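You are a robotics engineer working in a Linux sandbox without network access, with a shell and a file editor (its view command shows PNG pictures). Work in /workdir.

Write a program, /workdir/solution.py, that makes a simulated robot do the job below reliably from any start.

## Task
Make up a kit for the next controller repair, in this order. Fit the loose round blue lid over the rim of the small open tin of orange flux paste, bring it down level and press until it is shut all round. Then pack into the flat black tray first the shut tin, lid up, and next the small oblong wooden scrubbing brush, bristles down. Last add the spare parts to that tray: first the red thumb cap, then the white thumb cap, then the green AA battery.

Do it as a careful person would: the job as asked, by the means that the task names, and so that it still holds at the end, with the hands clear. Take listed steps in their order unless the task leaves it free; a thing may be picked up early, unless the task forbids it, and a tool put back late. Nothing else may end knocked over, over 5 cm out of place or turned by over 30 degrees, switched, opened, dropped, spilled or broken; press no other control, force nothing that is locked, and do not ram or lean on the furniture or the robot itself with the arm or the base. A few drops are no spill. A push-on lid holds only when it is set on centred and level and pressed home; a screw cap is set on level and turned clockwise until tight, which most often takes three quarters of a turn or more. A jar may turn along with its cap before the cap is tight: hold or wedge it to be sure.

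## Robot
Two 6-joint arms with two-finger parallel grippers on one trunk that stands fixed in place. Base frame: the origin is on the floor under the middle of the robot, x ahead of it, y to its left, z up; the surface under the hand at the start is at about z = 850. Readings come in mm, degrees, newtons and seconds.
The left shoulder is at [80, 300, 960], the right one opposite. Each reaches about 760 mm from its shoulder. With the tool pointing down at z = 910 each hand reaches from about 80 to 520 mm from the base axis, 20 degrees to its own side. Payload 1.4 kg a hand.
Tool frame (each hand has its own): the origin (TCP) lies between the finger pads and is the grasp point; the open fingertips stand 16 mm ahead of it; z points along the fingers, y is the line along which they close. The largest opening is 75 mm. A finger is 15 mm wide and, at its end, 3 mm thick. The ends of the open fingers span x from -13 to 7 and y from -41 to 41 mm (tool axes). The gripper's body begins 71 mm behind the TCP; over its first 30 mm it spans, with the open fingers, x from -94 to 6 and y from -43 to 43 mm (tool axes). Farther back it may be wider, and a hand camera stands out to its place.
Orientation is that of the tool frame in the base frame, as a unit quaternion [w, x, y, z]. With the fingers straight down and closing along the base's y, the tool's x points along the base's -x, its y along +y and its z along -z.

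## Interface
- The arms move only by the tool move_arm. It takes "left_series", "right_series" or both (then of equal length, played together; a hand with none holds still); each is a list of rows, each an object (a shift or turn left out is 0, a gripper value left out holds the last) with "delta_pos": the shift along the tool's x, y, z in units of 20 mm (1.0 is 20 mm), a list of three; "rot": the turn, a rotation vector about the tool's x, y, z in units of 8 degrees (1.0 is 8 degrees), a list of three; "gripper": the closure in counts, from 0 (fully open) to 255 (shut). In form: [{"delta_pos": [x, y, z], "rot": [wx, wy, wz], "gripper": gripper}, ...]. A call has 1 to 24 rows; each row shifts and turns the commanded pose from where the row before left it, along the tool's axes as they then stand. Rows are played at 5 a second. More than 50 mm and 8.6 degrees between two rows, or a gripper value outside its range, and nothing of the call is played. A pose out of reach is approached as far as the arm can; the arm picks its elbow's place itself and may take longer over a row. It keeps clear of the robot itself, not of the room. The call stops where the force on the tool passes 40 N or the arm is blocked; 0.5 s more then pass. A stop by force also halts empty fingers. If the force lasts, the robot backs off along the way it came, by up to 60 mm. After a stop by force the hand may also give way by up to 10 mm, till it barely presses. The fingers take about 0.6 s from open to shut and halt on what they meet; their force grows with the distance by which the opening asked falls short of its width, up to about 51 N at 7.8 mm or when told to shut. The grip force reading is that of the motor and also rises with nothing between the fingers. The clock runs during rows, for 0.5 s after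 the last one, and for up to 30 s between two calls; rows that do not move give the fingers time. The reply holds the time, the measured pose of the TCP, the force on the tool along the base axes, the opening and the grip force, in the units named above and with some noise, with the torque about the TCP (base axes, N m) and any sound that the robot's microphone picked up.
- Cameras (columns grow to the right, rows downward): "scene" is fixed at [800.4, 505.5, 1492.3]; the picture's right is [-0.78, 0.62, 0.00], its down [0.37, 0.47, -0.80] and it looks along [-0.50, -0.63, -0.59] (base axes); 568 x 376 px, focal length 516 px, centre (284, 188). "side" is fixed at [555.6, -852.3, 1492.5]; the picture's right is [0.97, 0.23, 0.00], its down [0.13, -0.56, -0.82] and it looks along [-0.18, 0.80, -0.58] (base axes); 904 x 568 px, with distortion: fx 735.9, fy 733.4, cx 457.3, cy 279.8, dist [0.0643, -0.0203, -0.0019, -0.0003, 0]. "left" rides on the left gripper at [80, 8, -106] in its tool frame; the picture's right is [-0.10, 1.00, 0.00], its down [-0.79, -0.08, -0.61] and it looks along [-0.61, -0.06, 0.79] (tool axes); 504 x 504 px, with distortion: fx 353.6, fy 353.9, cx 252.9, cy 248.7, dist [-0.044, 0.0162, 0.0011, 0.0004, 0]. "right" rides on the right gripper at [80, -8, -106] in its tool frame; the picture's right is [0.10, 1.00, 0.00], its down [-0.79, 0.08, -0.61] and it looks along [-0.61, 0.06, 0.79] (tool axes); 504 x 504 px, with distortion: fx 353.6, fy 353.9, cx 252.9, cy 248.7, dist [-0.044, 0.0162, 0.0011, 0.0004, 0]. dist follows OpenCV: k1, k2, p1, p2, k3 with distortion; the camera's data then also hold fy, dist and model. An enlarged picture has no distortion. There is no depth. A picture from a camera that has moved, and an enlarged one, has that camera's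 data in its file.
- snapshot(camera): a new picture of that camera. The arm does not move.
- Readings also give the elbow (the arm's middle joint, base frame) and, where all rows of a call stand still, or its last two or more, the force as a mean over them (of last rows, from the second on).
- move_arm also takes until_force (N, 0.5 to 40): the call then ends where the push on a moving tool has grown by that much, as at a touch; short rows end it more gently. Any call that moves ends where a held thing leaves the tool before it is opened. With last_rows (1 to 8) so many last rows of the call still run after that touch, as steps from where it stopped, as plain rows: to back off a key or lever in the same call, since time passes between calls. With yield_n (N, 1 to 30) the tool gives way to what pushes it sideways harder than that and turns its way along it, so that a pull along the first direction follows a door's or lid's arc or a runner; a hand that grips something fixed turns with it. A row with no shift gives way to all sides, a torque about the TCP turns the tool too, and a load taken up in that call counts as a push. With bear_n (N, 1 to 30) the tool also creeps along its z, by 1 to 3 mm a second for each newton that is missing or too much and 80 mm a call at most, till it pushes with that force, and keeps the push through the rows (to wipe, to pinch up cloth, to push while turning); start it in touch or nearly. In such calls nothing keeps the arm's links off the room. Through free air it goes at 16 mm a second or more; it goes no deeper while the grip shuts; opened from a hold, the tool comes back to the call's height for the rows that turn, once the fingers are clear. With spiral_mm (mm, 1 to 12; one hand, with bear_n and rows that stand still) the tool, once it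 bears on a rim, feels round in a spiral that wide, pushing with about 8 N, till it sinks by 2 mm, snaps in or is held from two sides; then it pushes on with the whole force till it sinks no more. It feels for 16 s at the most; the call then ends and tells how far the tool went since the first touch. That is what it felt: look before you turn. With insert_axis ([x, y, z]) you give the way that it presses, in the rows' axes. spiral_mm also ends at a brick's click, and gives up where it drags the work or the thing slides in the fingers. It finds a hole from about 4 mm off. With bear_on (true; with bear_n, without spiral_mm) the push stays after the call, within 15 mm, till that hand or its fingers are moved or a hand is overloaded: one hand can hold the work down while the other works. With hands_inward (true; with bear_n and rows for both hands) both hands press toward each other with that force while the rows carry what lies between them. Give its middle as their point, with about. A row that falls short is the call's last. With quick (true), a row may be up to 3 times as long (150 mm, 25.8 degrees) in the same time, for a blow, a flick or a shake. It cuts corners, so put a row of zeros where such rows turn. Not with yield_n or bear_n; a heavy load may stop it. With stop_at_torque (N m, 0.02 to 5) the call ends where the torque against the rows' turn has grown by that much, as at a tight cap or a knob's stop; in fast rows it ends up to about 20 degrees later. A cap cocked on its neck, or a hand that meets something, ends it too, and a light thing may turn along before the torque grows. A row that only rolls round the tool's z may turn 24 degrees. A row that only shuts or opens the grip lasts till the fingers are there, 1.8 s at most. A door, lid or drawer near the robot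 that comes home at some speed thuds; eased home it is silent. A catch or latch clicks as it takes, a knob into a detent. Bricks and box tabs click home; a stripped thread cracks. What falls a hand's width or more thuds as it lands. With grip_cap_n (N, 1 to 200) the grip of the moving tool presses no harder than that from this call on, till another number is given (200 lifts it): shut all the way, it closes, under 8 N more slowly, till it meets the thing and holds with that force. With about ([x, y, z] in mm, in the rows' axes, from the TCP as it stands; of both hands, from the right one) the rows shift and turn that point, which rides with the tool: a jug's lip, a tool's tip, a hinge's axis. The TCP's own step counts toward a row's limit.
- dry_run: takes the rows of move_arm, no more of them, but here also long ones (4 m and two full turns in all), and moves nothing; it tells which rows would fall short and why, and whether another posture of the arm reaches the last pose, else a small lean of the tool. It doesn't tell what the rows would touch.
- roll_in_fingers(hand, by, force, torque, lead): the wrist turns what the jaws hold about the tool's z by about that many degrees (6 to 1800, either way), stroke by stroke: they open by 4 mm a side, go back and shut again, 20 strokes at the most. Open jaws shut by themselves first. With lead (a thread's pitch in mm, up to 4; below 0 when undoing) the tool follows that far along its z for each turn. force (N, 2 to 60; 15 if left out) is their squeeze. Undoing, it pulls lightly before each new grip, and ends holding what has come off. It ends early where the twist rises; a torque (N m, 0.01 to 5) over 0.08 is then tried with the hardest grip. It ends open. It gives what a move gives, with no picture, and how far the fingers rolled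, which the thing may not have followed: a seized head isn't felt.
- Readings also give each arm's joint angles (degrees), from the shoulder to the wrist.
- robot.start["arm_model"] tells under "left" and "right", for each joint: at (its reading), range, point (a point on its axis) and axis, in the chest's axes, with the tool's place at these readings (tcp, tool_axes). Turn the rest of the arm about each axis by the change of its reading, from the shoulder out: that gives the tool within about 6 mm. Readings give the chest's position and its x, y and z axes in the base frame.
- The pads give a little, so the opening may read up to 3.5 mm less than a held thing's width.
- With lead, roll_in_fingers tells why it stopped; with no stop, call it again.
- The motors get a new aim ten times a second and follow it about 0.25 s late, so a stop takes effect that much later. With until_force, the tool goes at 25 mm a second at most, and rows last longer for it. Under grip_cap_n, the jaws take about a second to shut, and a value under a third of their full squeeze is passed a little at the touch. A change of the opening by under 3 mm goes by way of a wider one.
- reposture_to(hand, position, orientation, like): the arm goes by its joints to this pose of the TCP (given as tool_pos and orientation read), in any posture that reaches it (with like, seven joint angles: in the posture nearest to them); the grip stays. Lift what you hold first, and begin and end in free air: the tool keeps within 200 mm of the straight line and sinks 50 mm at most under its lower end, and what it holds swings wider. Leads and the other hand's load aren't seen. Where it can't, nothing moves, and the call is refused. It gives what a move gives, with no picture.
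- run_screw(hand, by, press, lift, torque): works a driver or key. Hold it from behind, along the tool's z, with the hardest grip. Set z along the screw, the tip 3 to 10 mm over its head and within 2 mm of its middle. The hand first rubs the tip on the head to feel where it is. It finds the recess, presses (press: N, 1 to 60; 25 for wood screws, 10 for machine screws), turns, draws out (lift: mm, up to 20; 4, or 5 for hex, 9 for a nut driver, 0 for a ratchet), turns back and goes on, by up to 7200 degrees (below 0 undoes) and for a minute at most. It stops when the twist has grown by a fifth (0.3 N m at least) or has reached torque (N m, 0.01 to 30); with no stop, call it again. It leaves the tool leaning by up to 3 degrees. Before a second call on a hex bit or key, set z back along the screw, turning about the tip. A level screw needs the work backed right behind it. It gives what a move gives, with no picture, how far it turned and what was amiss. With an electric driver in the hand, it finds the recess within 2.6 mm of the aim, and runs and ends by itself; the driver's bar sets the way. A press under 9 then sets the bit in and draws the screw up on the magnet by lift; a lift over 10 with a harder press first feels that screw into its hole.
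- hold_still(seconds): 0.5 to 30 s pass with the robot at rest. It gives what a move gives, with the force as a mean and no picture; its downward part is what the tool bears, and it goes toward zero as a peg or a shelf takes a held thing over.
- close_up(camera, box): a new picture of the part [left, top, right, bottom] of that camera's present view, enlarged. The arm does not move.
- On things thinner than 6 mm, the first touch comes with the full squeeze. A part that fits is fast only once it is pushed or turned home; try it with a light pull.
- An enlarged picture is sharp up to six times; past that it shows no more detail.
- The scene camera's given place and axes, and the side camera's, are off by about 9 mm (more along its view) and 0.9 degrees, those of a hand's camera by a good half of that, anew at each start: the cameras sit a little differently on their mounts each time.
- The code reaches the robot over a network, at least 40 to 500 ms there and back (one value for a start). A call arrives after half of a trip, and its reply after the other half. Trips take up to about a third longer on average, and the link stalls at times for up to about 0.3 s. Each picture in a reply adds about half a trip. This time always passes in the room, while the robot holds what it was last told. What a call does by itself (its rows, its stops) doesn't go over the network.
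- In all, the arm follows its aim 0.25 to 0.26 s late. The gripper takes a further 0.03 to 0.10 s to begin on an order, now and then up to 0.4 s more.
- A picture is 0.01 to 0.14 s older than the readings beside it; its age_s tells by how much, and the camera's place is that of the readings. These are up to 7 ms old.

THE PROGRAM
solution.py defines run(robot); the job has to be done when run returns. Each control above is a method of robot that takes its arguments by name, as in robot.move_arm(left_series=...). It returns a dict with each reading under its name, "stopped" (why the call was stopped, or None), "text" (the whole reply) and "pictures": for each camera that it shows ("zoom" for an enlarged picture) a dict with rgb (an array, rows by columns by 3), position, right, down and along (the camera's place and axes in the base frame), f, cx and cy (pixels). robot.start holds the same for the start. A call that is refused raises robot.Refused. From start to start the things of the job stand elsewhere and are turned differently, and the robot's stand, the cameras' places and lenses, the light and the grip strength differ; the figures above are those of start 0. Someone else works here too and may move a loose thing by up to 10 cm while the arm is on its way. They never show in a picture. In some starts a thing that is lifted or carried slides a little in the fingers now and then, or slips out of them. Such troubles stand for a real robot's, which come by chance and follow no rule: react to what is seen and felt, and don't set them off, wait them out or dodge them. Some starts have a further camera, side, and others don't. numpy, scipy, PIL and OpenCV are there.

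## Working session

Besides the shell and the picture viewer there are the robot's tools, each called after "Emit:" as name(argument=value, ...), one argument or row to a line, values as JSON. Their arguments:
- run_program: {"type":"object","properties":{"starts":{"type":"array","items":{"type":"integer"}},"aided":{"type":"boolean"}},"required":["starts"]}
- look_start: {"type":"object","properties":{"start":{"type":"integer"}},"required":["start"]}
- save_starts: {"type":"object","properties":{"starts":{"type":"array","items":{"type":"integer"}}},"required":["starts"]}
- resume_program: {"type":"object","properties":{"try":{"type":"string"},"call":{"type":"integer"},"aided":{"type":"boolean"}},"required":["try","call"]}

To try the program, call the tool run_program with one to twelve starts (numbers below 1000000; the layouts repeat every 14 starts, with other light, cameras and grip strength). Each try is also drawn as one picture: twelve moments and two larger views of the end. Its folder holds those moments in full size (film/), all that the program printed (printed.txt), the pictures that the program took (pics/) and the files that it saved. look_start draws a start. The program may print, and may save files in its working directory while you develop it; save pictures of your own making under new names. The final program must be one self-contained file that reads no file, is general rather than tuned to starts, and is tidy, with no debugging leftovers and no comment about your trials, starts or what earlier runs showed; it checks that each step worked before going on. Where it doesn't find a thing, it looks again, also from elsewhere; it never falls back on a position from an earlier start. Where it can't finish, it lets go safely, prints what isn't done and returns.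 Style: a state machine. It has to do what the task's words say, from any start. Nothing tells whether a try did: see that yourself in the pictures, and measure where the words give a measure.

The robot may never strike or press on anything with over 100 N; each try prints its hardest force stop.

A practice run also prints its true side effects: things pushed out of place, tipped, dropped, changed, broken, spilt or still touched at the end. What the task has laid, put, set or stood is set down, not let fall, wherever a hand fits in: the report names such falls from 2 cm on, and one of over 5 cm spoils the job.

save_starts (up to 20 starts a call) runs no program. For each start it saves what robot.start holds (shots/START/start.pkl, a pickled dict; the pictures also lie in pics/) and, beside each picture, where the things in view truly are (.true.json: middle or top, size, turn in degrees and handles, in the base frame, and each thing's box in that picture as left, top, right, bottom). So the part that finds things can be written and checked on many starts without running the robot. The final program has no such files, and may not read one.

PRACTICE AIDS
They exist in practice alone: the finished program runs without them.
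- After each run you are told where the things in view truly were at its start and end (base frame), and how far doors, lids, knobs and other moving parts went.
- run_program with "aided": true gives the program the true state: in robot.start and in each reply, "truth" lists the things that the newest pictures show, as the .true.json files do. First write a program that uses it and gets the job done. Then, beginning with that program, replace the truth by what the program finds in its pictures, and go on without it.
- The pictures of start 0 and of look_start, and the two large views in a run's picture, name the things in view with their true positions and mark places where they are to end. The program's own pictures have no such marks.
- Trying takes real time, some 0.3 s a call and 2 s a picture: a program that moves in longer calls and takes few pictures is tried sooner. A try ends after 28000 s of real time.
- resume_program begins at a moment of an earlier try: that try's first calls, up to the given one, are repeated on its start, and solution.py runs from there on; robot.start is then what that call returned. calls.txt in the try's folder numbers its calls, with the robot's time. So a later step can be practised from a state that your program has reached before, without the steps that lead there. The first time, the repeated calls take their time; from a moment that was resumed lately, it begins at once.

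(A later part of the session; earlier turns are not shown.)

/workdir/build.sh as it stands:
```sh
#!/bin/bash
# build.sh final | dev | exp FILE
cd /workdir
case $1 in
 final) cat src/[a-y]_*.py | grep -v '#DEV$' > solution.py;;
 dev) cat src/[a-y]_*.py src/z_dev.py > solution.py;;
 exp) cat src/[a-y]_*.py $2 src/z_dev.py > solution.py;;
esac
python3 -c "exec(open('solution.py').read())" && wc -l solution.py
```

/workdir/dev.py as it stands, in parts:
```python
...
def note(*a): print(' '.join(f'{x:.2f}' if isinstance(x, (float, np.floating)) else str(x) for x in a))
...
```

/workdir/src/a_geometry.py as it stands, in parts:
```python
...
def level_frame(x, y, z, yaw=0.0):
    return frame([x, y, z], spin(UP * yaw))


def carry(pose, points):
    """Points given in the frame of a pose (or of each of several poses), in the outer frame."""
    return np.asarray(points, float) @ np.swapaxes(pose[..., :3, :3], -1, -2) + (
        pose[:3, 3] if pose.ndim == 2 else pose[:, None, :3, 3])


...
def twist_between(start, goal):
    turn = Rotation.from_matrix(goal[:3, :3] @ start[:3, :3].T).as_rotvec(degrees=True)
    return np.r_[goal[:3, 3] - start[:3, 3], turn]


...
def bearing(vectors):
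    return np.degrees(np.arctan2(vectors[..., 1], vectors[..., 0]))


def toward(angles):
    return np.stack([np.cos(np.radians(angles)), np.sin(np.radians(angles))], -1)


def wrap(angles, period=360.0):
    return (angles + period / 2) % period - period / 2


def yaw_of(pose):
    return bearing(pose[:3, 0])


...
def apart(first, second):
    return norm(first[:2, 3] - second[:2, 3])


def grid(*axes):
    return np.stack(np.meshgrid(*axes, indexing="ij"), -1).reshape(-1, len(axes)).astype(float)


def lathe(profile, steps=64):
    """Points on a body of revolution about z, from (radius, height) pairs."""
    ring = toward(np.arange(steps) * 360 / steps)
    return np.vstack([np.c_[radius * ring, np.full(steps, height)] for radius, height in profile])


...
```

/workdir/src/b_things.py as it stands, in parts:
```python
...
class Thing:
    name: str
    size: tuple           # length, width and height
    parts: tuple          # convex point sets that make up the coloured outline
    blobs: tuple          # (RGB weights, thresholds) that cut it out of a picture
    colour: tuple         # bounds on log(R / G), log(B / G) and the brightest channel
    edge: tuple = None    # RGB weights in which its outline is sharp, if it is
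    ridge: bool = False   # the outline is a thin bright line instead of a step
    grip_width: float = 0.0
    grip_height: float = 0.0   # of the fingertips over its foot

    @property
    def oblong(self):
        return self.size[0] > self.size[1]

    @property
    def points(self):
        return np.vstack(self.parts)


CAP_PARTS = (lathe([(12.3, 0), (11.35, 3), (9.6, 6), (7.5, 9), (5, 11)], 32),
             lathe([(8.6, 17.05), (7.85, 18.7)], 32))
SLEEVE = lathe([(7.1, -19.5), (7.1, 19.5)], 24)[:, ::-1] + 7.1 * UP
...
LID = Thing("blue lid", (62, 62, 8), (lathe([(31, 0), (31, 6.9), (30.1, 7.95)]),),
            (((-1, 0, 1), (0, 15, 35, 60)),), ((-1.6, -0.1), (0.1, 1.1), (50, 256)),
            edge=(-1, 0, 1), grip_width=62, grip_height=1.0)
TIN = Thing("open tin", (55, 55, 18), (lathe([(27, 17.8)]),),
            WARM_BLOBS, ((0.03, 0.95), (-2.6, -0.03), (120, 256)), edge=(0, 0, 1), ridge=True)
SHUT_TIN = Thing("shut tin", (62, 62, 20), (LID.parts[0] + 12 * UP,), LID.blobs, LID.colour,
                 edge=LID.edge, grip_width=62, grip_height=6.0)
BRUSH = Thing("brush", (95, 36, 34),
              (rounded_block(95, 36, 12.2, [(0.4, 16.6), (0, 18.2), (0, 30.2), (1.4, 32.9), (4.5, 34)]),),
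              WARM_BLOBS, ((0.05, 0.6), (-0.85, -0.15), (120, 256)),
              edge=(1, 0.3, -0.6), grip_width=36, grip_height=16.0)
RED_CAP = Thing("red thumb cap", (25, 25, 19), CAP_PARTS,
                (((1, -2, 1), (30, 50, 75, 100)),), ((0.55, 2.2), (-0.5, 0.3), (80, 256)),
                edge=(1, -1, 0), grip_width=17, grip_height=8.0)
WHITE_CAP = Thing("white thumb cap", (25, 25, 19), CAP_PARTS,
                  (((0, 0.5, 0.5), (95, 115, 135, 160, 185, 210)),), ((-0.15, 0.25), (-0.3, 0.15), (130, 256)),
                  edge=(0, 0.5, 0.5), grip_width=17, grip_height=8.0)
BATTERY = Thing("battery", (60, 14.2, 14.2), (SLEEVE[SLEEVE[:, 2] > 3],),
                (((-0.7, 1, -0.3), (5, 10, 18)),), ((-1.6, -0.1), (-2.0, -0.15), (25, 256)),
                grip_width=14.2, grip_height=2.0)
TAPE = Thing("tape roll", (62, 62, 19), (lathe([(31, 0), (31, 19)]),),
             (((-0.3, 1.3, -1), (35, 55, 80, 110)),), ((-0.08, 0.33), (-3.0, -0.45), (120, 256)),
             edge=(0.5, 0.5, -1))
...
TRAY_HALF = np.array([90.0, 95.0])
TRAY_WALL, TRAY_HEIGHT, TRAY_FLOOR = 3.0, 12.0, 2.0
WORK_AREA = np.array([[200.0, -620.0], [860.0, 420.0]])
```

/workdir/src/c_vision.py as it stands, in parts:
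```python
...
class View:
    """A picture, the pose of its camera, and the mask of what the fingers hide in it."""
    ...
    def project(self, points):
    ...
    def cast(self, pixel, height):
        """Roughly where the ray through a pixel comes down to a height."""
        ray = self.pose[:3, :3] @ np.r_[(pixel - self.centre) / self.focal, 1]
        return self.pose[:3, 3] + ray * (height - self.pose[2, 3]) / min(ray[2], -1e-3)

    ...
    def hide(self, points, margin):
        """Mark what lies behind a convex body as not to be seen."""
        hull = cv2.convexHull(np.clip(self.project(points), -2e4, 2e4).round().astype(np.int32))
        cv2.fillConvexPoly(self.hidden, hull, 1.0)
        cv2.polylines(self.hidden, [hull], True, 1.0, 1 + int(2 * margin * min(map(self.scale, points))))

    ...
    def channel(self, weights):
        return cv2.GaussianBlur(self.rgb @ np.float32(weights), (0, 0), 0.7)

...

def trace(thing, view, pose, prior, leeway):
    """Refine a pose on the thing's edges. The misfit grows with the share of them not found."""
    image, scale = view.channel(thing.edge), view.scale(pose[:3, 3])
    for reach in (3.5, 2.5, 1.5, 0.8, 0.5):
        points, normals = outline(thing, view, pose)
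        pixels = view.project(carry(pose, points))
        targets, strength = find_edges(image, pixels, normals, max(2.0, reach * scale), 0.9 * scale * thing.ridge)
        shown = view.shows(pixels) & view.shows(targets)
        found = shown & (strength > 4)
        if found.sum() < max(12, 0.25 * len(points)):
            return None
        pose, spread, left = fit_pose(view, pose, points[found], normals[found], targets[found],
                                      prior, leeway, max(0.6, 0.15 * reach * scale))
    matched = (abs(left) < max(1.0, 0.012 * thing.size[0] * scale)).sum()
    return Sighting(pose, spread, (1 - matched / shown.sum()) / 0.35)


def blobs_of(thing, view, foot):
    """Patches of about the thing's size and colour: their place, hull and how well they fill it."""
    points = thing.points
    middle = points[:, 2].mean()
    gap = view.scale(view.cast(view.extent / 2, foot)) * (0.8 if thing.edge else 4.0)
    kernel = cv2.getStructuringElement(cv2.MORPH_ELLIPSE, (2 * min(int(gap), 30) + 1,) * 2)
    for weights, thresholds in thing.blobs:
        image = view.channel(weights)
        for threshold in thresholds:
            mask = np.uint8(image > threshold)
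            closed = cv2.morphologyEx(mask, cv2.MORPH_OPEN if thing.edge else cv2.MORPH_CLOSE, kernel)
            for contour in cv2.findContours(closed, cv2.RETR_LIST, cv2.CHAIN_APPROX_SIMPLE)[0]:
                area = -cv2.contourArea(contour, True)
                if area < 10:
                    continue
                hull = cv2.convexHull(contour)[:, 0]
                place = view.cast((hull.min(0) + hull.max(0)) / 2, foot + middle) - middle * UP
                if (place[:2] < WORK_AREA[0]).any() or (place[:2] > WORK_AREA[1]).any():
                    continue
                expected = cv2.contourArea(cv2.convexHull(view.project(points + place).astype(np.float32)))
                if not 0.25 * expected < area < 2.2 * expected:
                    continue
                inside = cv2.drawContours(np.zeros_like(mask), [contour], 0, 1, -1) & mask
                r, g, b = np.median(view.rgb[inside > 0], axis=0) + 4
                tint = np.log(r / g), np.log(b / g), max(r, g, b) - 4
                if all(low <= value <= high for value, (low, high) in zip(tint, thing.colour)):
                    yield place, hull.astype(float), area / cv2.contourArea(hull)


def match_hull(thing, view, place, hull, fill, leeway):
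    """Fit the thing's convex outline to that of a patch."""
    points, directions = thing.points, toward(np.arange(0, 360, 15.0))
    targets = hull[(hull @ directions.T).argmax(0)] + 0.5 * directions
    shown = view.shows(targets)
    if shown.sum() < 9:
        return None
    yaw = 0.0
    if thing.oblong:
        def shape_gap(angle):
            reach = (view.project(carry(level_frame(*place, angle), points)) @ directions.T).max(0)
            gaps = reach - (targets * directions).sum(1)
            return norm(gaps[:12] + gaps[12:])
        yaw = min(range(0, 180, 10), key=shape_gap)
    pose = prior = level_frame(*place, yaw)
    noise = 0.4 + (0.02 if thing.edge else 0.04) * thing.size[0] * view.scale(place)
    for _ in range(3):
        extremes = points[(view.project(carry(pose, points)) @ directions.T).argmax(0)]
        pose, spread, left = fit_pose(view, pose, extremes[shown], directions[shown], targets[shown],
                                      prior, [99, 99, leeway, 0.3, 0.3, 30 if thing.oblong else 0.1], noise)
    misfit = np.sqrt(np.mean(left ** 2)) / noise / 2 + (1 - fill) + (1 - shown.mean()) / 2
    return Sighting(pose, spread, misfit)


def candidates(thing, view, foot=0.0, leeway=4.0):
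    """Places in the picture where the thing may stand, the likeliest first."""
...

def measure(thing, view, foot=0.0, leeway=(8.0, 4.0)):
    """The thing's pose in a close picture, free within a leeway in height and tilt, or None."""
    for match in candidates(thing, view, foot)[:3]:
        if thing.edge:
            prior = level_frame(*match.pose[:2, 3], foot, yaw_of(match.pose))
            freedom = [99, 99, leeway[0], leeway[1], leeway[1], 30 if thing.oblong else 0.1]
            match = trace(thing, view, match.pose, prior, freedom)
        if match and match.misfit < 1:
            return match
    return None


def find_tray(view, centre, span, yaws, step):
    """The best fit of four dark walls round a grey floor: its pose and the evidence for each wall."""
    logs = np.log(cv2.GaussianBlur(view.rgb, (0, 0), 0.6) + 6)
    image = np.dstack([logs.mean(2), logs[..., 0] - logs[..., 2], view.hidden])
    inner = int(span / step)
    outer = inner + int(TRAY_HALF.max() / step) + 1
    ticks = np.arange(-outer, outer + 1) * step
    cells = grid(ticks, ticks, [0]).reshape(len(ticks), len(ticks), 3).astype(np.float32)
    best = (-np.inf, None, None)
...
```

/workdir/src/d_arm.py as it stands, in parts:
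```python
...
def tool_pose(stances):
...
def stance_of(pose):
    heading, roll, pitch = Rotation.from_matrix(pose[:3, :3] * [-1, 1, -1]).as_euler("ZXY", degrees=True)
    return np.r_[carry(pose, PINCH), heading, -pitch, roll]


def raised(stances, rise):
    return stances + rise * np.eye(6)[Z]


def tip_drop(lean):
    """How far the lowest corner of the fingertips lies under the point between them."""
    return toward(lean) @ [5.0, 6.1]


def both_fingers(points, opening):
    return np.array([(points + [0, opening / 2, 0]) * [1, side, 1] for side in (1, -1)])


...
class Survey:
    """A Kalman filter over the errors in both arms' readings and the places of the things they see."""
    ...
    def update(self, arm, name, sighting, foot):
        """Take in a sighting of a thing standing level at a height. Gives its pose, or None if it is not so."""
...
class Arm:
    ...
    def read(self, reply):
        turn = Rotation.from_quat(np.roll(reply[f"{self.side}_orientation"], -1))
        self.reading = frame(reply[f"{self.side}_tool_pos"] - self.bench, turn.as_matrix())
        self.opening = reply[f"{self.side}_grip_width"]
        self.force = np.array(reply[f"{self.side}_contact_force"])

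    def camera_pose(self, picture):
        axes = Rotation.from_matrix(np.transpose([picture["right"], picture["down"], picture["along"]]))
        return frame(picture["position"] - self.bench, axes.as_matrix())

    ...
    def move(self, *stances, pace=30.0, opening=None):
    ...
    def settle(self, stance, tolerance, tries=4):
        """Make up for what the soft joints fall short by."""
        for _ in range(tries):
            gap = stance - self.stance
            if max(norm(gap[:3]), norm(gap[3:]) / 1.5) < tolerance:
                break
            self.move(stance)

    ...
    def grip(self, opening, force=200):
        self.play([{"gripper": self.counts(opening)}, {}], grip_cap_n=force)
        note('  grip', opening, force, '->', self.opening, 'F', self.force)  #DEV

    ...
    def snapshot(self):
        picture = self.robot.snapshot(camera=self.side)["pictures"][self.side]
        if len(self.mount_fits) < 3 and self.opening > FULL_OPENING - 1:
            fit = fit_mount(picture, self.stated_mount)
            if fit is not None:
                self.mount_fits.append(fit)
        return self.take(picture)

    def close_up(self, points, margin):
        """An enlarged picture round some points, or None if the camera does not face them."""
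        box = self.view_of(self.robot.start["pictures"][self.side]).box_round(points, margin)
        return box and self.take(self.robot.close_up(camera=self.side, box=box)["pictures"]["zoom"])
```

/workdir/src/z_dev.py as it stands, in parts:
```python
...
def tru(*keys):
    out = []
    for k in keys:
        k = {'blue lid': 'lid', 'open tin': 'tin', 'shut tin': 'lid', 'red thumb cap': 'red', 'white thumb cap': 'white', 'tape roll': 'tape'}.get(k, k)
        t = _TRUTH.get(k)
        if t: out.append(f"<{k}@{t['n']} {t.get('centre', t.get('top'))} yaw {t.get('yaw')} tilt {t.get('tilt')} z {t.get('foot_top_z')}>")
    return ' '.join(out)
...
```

View /workdir/v/a.png

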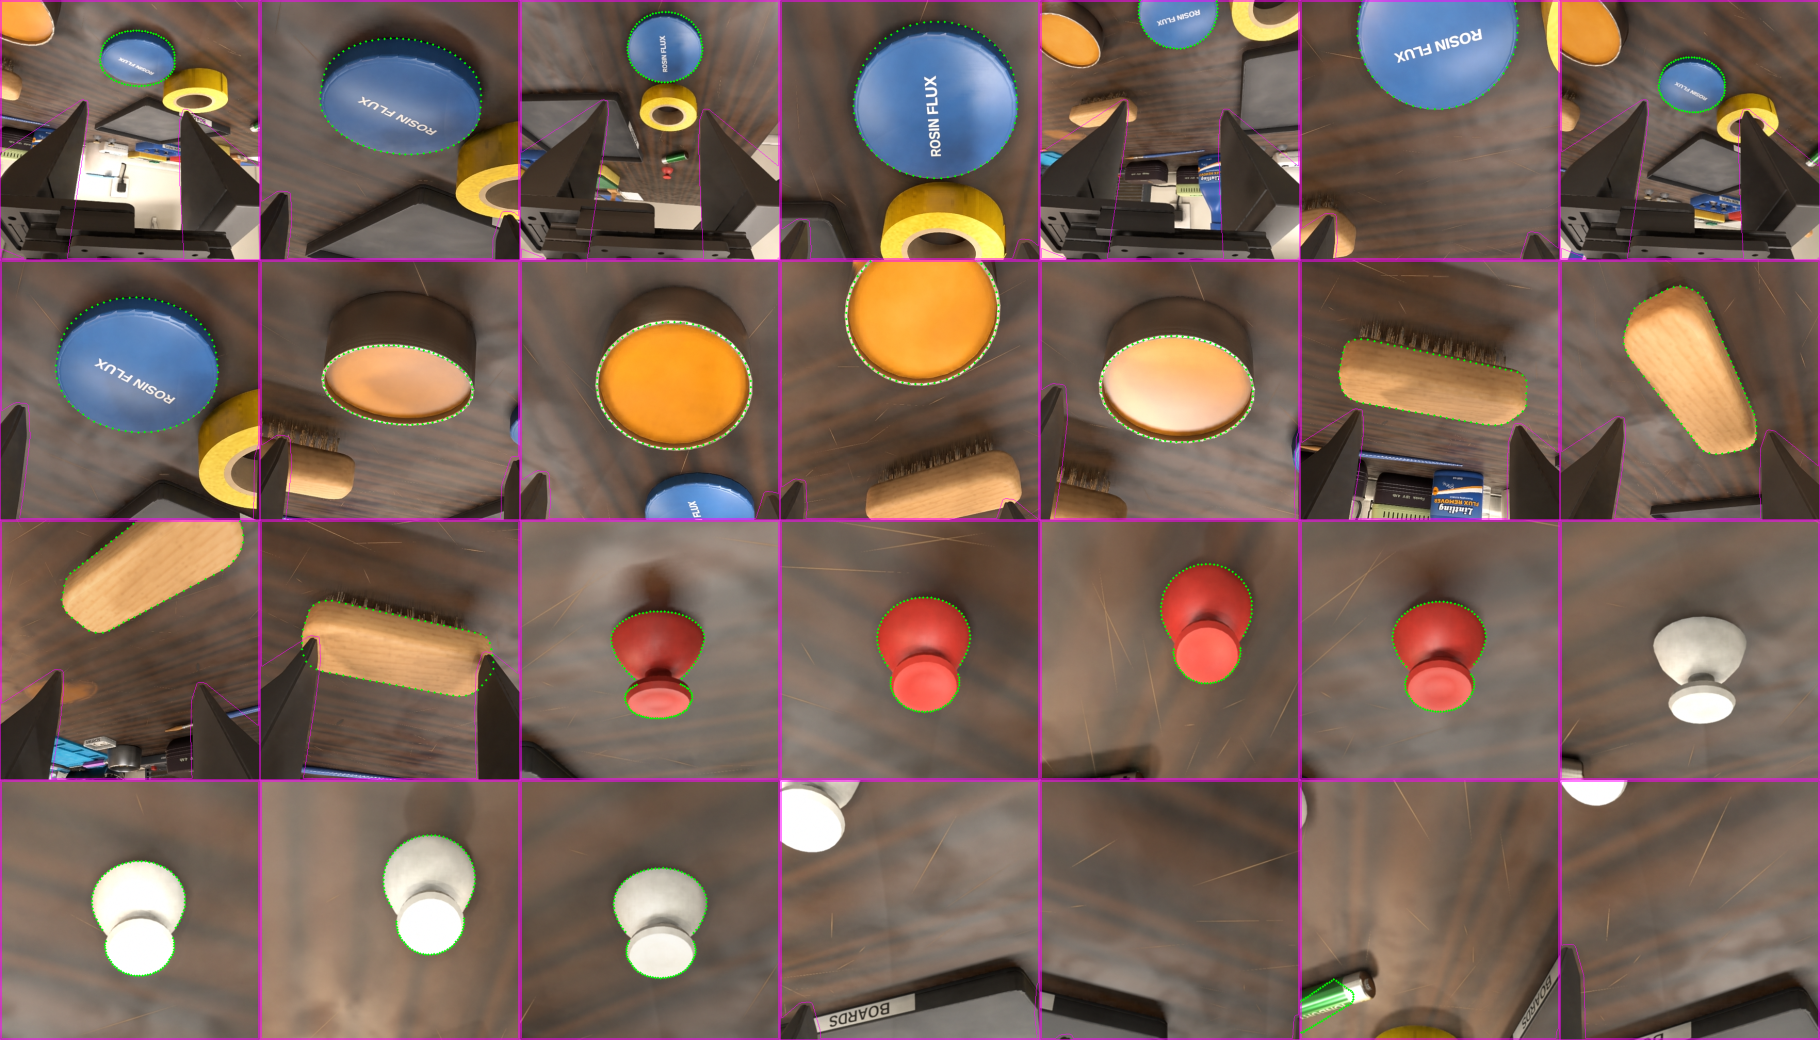

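```bash
cd /workdir && python3 - <<'EOF'
p='/workdir/src/b_things.py'; s=open(p).read()
s=s.replace("lathe([(8.6, 17.05), (7.85, 18.7)], 32)","lathe([(8.3, 15.4), (8.6, 17.05), (7.85, 18.7)], 32)")
s=s.replace("""    grip_width: float = 0.0
""","""    seam: float = 0.0     # width of gaps in its colour that belong to it
    grip_width: float = 0.0
""")
s=s.replace("edge=(1, -1, 0), grip","edge=(1, -1, 0), seam=4, grip").replace("edge=(0, 0.5, 0.5), grip","edge=(0, 0.5, 0.5), seam=4, grip").replace("                grip_width=14.2","                seam=8, grip_width=14.2")
open(p,'w').write(s)
p='/workdir/src/c_vision.py'; s=open(p).read()
a=s.index("def blobs_of"); b=s.index("def match_hull")
s=s[:a]+'''def blobs_of(thing, view, foot):
    """Patches of about the thing's size and colour: their place, hull and how well they fill it."""
    points = thing.points
    middle = points[:, 2].mean()
    scale = max(view.scale(view.cast(view.extent * [0.5, row], foot + middle)) for row in (0.3, 0.5))
    width, operation = (thing.seam, cv2.MORPH_CLOSE) if thing.seam else (1.6, cv2.MORPH_OPEN)
    kernel = cv2.getStructuringElement(cv2.MORPH_ELLIPSE, (min(int(width * scale), 60) | 1,) * 2)
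    for weights, thresholds in thing.blobs:
        image = view.channel(weights)
        for threshold in thresholds:
            mask = np.uint8(image > threshold)
            cleaned = cv2.morphologyEx(mask, operation, kernel)
            for contour in cv2.findContours(cleaned, cv2.RETR_LIST, cv2.CHAIN_APPROX_SIMPLE)[0]:
                area = -cv2.contourArea(contour, True)
                if area < 10:
                    continue
                hull = cv2.convexHull(contour)[:, 0]
                place = view.cast((hull.min(0) + hull.max(0)) / 2, foot + middle) - middle * UP
                if (place[:2] < WORK_AREA[0]).any() or (place[:2] > WORK_AREA[1]).any():
                    continue
                expected = cv2.contourArea(cv2.convexHull(view.project(points + place).astype(np.float32)))
                if not 0.25 * expected < area < 2.2 * expected:
                    continue
                inside = cv2.drawContours(np.zeros_like(mask), [contour], 0, 1, -1) & mask
                r, g, b = np.median(view.rgb[inside > 0], axis=0) + 4
                tint = np.log(r / g), np.log(b / g), max(r, g, b) - 4
                if all(low <= value <= high for value, (low, high) in zip(tint, thing.colour)):
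                    yield place, hull.astype(float), area / cv2.contourArea(hull)


'''+s[b:]
a=s.index("def measure"); b=s.index("def find_tray")
s=s[:a]+'''def measure(thing, view, guess, leeway=(8.0, 4.0)):
    """The pose of a thing near a guess, free within a leeway in height and tilt, or None."""
    if thing.edge:
        found = [trace(thing, view, guess, [99, 99, leeway[0], leeway[1], leeway[1], 30 if thing.oblong else 0.1])]
    else:
        found = [match for match in candidates(thing, view, guess[2, 3]) if apart(match.pose, guess) < 20]
    return found[0] if found and found[0] and found[0].misfit < 1 else None


'''+s[b:]
s=s.replace("def trace(thing, view, pose, prior, leeway):","def trace(thing, view, guess, leeway):").replace("image, scale = view.channel(thing.edge), view.scale(pose[:3, 3])","image, scale, pose = view.channel(thing.edge), view.scale(guess[:3, 3]), guess").replace("                                      prior, leeway, max(0.6","                                      guess, leeway, max(0.6")
open(p,'w').write(s)
EOF
cat > src/e_plan.py <<'EOF'
# ---------------------------------------------------------------------------- planning

LEANS = np.arange(5, 56, 5.0)
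FINGER_POINTS = np.array([[6, 3, 15.4], [-5, 3, 15.3], [6, 4.5, 6], [-11, 3, 8], [6, 6, -3], [-18, 3, 1],
                          [6, 7.5, -12], [-27, 4, -9], [6, 12, -24], [6, 18, -37], [6, 24, -50]])
BODY_POINTS = np.vstack([grid([6], [-43, 0, 43], [-71]), grid([97], [-20, 0, 20], [-105, -126])])
CARRY_RISE = 50.0


def footprint(thing, pose):
    """An obstacle: the ends of a line on the bench, the radius round it, and its height."""
    half = toward(yaw_of(pose)) * (thing.size[0] - thing.size[1]) / 2
    return pose[:2, 3] - half, pose[:2, 3] + half, thing.size[1] / 2, pose[2, 3] + thing.size[2]


def tray_walls(tray):
    corners = carry(tray, np.c_[[[1, 1], [-1, 1], [-1, -1], [1, -1]] * (TRAY_HALF - TRAY_WALL / 2), np.zeros(4)])
    return [(corners[k - 1, :2], corners[k, :2], TRAY_WALL / 2, TRAY_HEIGHT) for k in range(4)]


def clearance(points, obstacles):
    """For each set of points, the least distance to any obstacle."""
    least = np.full(len(points), 99.0)
    for start, end, radius, height in obstacles:
        offsets, line = points[..., :2] - start, end - start
        along = np.clip(offsets @ line / max(line @ line, 1e-6), 0, 1)
        beside = norm(offsets - along[..., None] * line, axis=-1) - radius
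        least = np.minimum(least, np.maximum(beside, 2 * (points[..., 2] - height)).min(1))
    return least


def approach_opening(thing):
    return min(FULL_OPENING, thing.size[1] * 1.6 + 12)


def hand_points(stances, opening):
    return carry(tool_pose(stances), np.vstack([*both_fingers(FINGER_POINTS, opening), BODY_POINTS]))


def stances_at(places, holds):
    """Where the hand stands when it has the given holds on a thing at places (x, y, z, yaw)."""
    places, holds = np.atleast_2d(places), np.atleast_2d(holds)
    stances = np.c_[places, np.zeros((len(places), 2))] + holds
    stances[:, :2] = places[:, :2] + norm(holds[:, :2], axis=1)[:, None] * toward(bearing(holds) + places[:, 3])
    stances[:, HEADING] = wrap(stances[:, HEADING])
    return stances


def place_of(pose):
    return np.r_[pose[:3, 3], yaw_of(pose)]


def shortfall(values, wanted):
    return np.maximum(wanted - values, 0) ** 2


def effort(arm, stances, opening, obstacles):
    """How awkward stances are: near the end of the reach, twisted, or close to other things."""
    slack = np.minimum(arm.linkage.slack(tool_pose(stances)),
                       arm.linkage.slack(tool_pose(raised(stances, CARRY_RISE))) + 6)
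    twist = wrap(stances[:, HEADING] - bearing(stances[:, :2] - arm.linkage.base[:2]))
    room = clearance(hand_points(stances, opening), obstacles)
    return (shortfall(slack, 25) / 100 + shortfall(slack, 3) + (twist / 40) ** 2
            + shortfall(room, 12) / 8 + 3 * shortfall(room, 3))


def plan_slot(arm, thing, hold, tray, obstacles):
    """The best place (x, y, z, yaw) in the tray for a thing held in a given way, and its cost."""
    inside = TRAY_HALF - TRAY_WALL - thing.size[1] / 2 - 4
    spots = carry(tray, grid(*(np.linspace(-half, half, 17) for half in inside), [TRAY_FLOOR]))
    turns = np.arange(-75, 76, 15) if thing.size[0] > 30 else np.arange(-50, 51, 25)
    yaws = bearing(spots - arm.linkage.base)[:, None] + turns - hold[HEADING]
    places = np.c_[np.repeat(spots, len(turns), axis=0), yaws.ravel()]
    spine = np.linspace(-0.5, 0.5, 7 if thing.oblong else 1) * (thing.size[0] - thing.size[1])
    points = places[:, None, :3] + spine[:, None] * np.c_[toward(places[:, 3]), np.zeros(len(places))][:, None]
    room = clearance(points, [(*obstacle[:3], np.inf) for obstacle in obstacles]) - thing.size[1] / 2
    roomy = room >= min(3, room.max())
    places, room = places[roomy], room[roomy]
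    costs = effort(arm, stances_at(places, hold), release_opening(thing), obstacles) + shortfall(room, 14) / 6
    if thing.size[1] > 30:
        costs -= norm(places[:, :2] - arm.linkage.base[:2] * [1, -1], axis=1) / 25 - 24
    return places[costs.argmin()], costs.min()


def release_opening(thing):
    return min(FULL_OPENING, thing.size[1] + 14)


def possible_holds(thing):
    """Stances of the hand in the thing's own frame, and how much less secure each is than the best."""
    if thing.oblong:
        shifts = np.linspace(-1, 1, 7) * (thing.size[0] / 2 - 20)
        shift, skew, end, lean = grid(shifts, np.arange(-30, 31, 5), [0, 180], LEANS).T
    else:
        shift, skew, end, lean = grid([0], [0], np.arange(0, 360, 5), LEANS).T
    holds = np.c_[shift, 0 * shift, thing.grip_height + tip_drop(lean), end + skew, lean, 0 * lean]
    return holds, (shift / 8) ** 2 + (skew / 6) ** 2 + ((lean - 20) / 14) ** 2 + shortfall(-lean, -40) / 25


EOF
cat > x1.py <<'EOF'
def fixed_view(pic, arm): return View(pic, arm.camera_pose(pic))
def look(arm, sv, thing, foot=0.0):
    v = arm.snapshot()
    for c in candidates(thing, v, foot)[:2]:
        z = arm.close_up(carry(c.pose, thing.points), 10)
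        s = z and measure(thing, z, c.pose)
        if s:
            p = sv.update(arm, thing.name, s, foot)
            note('look', thing.name, p is not None and place_of(p), tru(thing.name))
            if p is not None: return p
def pick(arm, sv, thing, pose, obst, force, lean=None, dz=0):
    holds, c0 = possible_holds(thing)
    if lean: c0 = c0 + 100 * abs(holds[:, LEAN] - lean)
    for rise in (55, 55, thing.size[2] + 12):
        st = stances_at(place_of(pose), holds); c = c0 + effort(arm, st, approach_opening(thing), obst) + (rise < 55) * (wrap(st[:, HEADING] - arm.stance[HEADING]) / 10) ** 2
        g = st[c.argmin()]; h = holds[c.argmin()]
        arm.move(raised(g, rise), opening=75); arm.settle(raised(g, rise), 4, 1)
        p = look(arm, sv, thing)
        pose = p if thing.oblong else level_frame(*p[:3, 3], yaw_of(pose))
    g = raised(stances_at(place_of(pose), h)[0], dz)
    arm.move(raised(g, thing.size[2] - thing.grip_height + 6), opening=approach_opening(thing)); arm.settle(raised(g, thing.size[2] - thing.grip_height + 6), 2, 2)
    arm.move(raised(g, 2), pace=6); arm.settle(g, 1.0)
    note('before', tru(thing.name)); arm.grip(0, force); note('closed', arm.stance, tru(thing.name))
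    hand = inv(arm.pose) @ pose
    z = arm.close_up(carry(pose, thing.points), 12)
    arm.move(raised(g, 45), pace=12); note('lifted', tru(thing.name))
    return hand, g
def in_hand(arm, thing, hand, extra=None):
    P = carry(arm.pose @ hand, thing.points)
    z = arm.close_up(P if extra is None else np.vstack([P, extra]), 8)
    s = measure(thing, z, arm.pose @ hand, (8, 10))
    note('in hand', s and (twist_between(np.eye(4), s.pose), s.misfit, twist_between(hand, inv(arm.pose) @ s.pose)), tru(thing.name))
    return (inv(arm.pose) @ s.pose if s else hand), z
def run(robot):
    sv = Survey(); A = {h: Arm(robot, h, sv) for h in ('left', 'right')}; arm = A['right']
    v = fixed_view(robot.start['pictures']['side'], arm)
    K = {t: candidates(t, v)[0].pose for t in (LID, TIN, TAPE, BRUSH, RED_CAP, WHITE_CAP, BATTERY)}
    K = {t: level_frame(*p[:2, 3], 0, yaw_of(p)) for t, p in K.items()}
    arm.move(raised(arm.stance, 50))
    for hd, ln in ((0, 25), (-40, 15)):
        arm.move(np.r_[K[TIN][:2, 3], 70, hd, ln, 0]); K[TIN] = look(arm, sv, TIN)
    arm.move(np.r_[K[LID][:2, 3] + [0, 30], 70, 25, 20, 0]); K[LID] = look(arm, sv, LID); K[TAPE] = look(arm, sv, TAPE)
    hand, g = pick(arm, sv, LID, K[LID], [footprint(t, K[t]) for t in (TAPE, TIN)], 20)
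    hand, _ = in_hand(arm, LID, hand)
    tin = K[TIN]
    def stance(gap):
        hold = stance_of(inv(hand))
        return stances_at(np.r_[tin[:2, 3], 18 + gap, bearing(tin[:3, 3] - arm.linkage.base) - hold[HEADING]], hold)[0]
    for gap in (30, 20, 12, 8, 5, 3):
        arm.move(stance(gap), pace=20); arm.settle(stance(gap), 0.7)
        hand, z = in_hand(arm, LID, hand, carry(tin, TIN.points))
        z.hide(carry(arm.pose @ hand, LID.points), 1.0)
        s = measure(TIN, z, tin, (1.5, 1))
        note('gap', gap, 'tin', s and (twist_between(tin, s.pose), s.misfit, 'rel', (arm.pose @ hand)[:3, 3] - s.pose[:3, 3]), tru('tin'))
        if s and gap >= 12:
            p = sv.update(arm, TIN.name, s, 0); tin = tin if p is None else p
    for gap in (1, -1, -3, -5, -6, -7, -8, -9, -9, -9, -9, -9, -9):
        try: arm.move(stance(gap), pace=2)
        except Setback as e: note(e); break
        hand, z = in_hand(arm, LID, hand, carry(tin, TIN.points)); note('   gap', gap, tru('tin'))
    arm.grip(75); note('open', tru('lid', 'tin'))
    arm.move(stance(30)); arm.settle(stance(30), 3); arm.snapshot(); z = arm.close_up(carry(tin, SHUT_TIN.points), 15)
    s = measure(SHUT_TIN, z, tin); note('shut', s and (twist_between(tin, s.pose), s.misfit), tru('lid', 'tin'))
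    arm.move(raised(arm.home, 60))
    arm = A['left']; arm.move(raised(arm.stance, 50))
    for thing, dz in ((RED_CAP, 0), (WHITE_CAP, -7), (BATTERY, 0)):
        hand, g = pick(arm, sv, thing, K[thing], [footprint(t, p) for t, p in K.items() if t is not thing], 15, 40, dz)
        hand, _ = in_hand(arm, thing, hand)
        arm.move(raised(g, 45) + [0, 60, 0, 20, 0, 0]); arm.move(raised(g, 45)); hand, _ = in_hand(arm, thing, hand)
        arm.move(raised(g, 6)); arm.settle(g, 1, 2); arm.grip(release_opening(thing)); arm.move(raised(g, 50)); arm.snapshot(); note('put', tru(thing.name))
EOF
./build.sh exp x1.py
```

```text
886 solution.py
```

Emit:
run_program(
  starts=[0,3],
  aided=true,
)

```text
start 0: the program ran to its end; ended at 145 s after 167 calls; force stops 0; side effects: none; picture: runs/006_start0/film.png
truly, at the start (base frame, mm): flux tin middle [450.0, -295.0, 859.0], turned -56.0 degrees; board tray top [570.0, -20.0, 852.0], turned -90.0 degrees; board brush middle [559.0, -334.0, 867.0], turned 6.0 degrees; spare thumb cap middle [464.0, 147.0, 859.0], turned -167.0 degrees; spare thumb cap middle [382.0, 129.0, 859.0], turned -121.0 degrees; aa battery middle [308.0, 100.0, 857.0], turned -125.0 degrees; rubber stamp middle [615.0, 335.0, 889.0], turned -90.0 degrees; repair ticket middle [587.0, 450.0, 850.0], turned -90.0 degrees; sponge middle [600.0, 170.0, 866.0]; ink pad middle [700.0, 445.0, 858.0], turned -90.0 degrees; scrap tray middle [720.0, 250.0, 867.0], turned -90.0 degrees; worn joystick module middle [723.0, 272.0, 863.0], turned -90.0 degrees; new joystick module middle [696.0, 160.0, 863.0], turned -90.0 degrees; worn joystick module middle [723.0, 233.0, 863.0], turned -50.0 degrees; new joystick module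 middle [696.0, 122.0, 863.0], turned -90.0 degrees; tweezers leg middle [646.0, -670.0, 853.0], turned to -0.0 degrees (shut 0.0, open 4.0)
truly, at the end (base frame, mm): flux tin middle [454.0, -295.0, 859.0], turned -54.0 degrees; board tray top [570.0, -20.0, 852.0], turned -90.0 degrees; board brush middle [559.0, -334.0, 867.0], turned 6.0 degrees; spare thumb cap middle [424.0, 108.0, 859.0], turned -175.0 degrees; spare thumb cap middle [405.0, 124.0, 859.0], turned -127.0 degrees; aa battery middle [311.0, 98.0, 857.0], turned -126.0 degrees; insulating tape middle [420.0, -90.0, 859.0], turned -90.0 degrees; board tray middle [570.0, -20.0, 856.0], turned -90.0 degrees; flux tin lid middle [454.0, -296.0, 871.0], turned -137.0 degrees; sponge middle [600.0, 170.0, 866.0]; tweezers leg middle [646.0, -670.0, 853.0], turned to -0.0 degrees (shut 0.0, open 4.0); pry tool middle [666.0, -655.0, 852.0], turned -94.0 degrees; new joystick module middle [696.0, 84.0, 863.0], turned -90.0 degrees; new joystick module middle [696.0, 122.0, 863.0], turned -90.0 degrees; rubber stamp middle [615.0, 335.0, 889.0], turned -90.0 degrees; new joystick module middle [696.0, 160.0, 863.0], turned -90.0 degrees
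truly, parts that move: tweezers leg turns from 0 (shut) to 4 (open) degrees: -0 at the start, -0 to -0 on the way, -0 at the end
calls 167 pics 67 cpu 5

start 3: the program ran to its end; ended at 84 s after 98 calls; force stops 0; side effects: none; picture: runs/006_start3/film.png
truly, at the start (base frame, mm): flux tin middle [512.0, -178.0, 859.0], turned 131.0 degrees; board tray top [570.0, -20.0, 852.0], turned -90.0 degrees; board brush middle [510.0, -286.0, 867.0], turned 7.0 degrees; spare thumb cap middle [458.0, 118.0, 859.0], turned -40.0 degrees; spare thumb cap middle [368.0, 77.0, 859.0], turned 70.0 degrees; aa battery middle [371.0, 19.0, 857.0], turned -139.0 degrees; flux tin lid middle [420.0, -160.0, 854.0], turned -90.0 degrees; insulating tape middle [420.0, -90.0, 859.0], turned -90.0 degrees; rubber stamp middle [615.0, 335.0, 889.0], turned -90.0 degrees; sponge middle [600.0, 170.0, 866.0]; repair ticket middle [587.0, 450.0, 850.0], turned -90.0 degrees; ink pad middle [700.0, 445.0, 858.0], turned -90.0 degrees; scrap tray middle [720.0, 250.0, 867.0], turned -90.0 degrees; worn joystick module middle [723.0, 272.0, 863.0], turned -90.0 degrees; new joystick module middle [696.0, 160.0, 863.0], turned -90.0 degrees; worn joystick module middle [723.0, 233.0, 863.0], turned -50.0 degrees
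truly, at the end (base frame, mm): flux tin middle [512.0, -178.0, 859.0], turned 133.0 degrees; board tray top [570.0, -20.0, 852.0], turned -90.0 degrees; board brush middle [510.0, -286.0, 867.0], turned 7.0 degrees; spare thumb cap middle [400.0, 124.0, 859.0], turned -45.0 degrees; spare thumb cap middle [368.0, 77.0, 859.0], turned 70.0 degrees; aa battery middle [371.0, 19.0, 857.0], turned -139.0 degrees; sponge middle [600.0, 170.0, 866.0]; flux tin lid middle [512.0, -178.0, 868.0], turned -123.0 degrees; board tray middle [570.0, -20.0, 856.0], turned -90.0 degrees; insulating tape middle [420.0, -90.0, 859.0], turned -90.0 degrees; new joystick module middle [696.0, 122.0, 863.0], turned -90.0 degrees; new joystick module middle [696.0, 84.0, 863.0], turned -90.0 degrees; new joystick module middle [696.0, 160.0, 863.0], turned -90.0 degrees; parts tray middle [720.0, 120.0, 861.0], turned -90.0 degrees; rubber stamp middle [615.0, 335.0, 889.0], turned -90.0 degrees; new thumb cap middle [742.0, 122.0, 861.0], turned -90.0 degrees
truly, parts that move: flux remover spray trigger turns from 0 (shut) to 20 (open) degrees: -0 at the start, -0 to -0 on the way, -0 at the end
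Traceback (most recent call last):
  File "solution.py", line 880, in run
    try: _run(_Proxy(robot))
         ~~~~^^^^^^^^^^^^^^^
  File "solution.py", line 834, in run
    hand, g = pick(arm, sv, thing, K[thing], [footprint(t, p) for t, p in K.items() if t is not thing], 15, 40, dz)
              ~~~~^^^^^^^^^^^^^^^^^^^^^^^^^^^^^^^^^^^^^^^^^^^^^^^^^^^^^^^^^^^^^^^^^^^^^^^^^^^^^^^^^^^^^^^^^^^^^^^^^
  File "solution.py", line 786, in pick
    pose = p if thing.oblong else level_frame(*p[:3, 3], yaw_of(pose))
                                               ~^^^^^^^
TypeError: 'NoneType' object is not subscriptable

calls 98 pics 38 cpu 3
```

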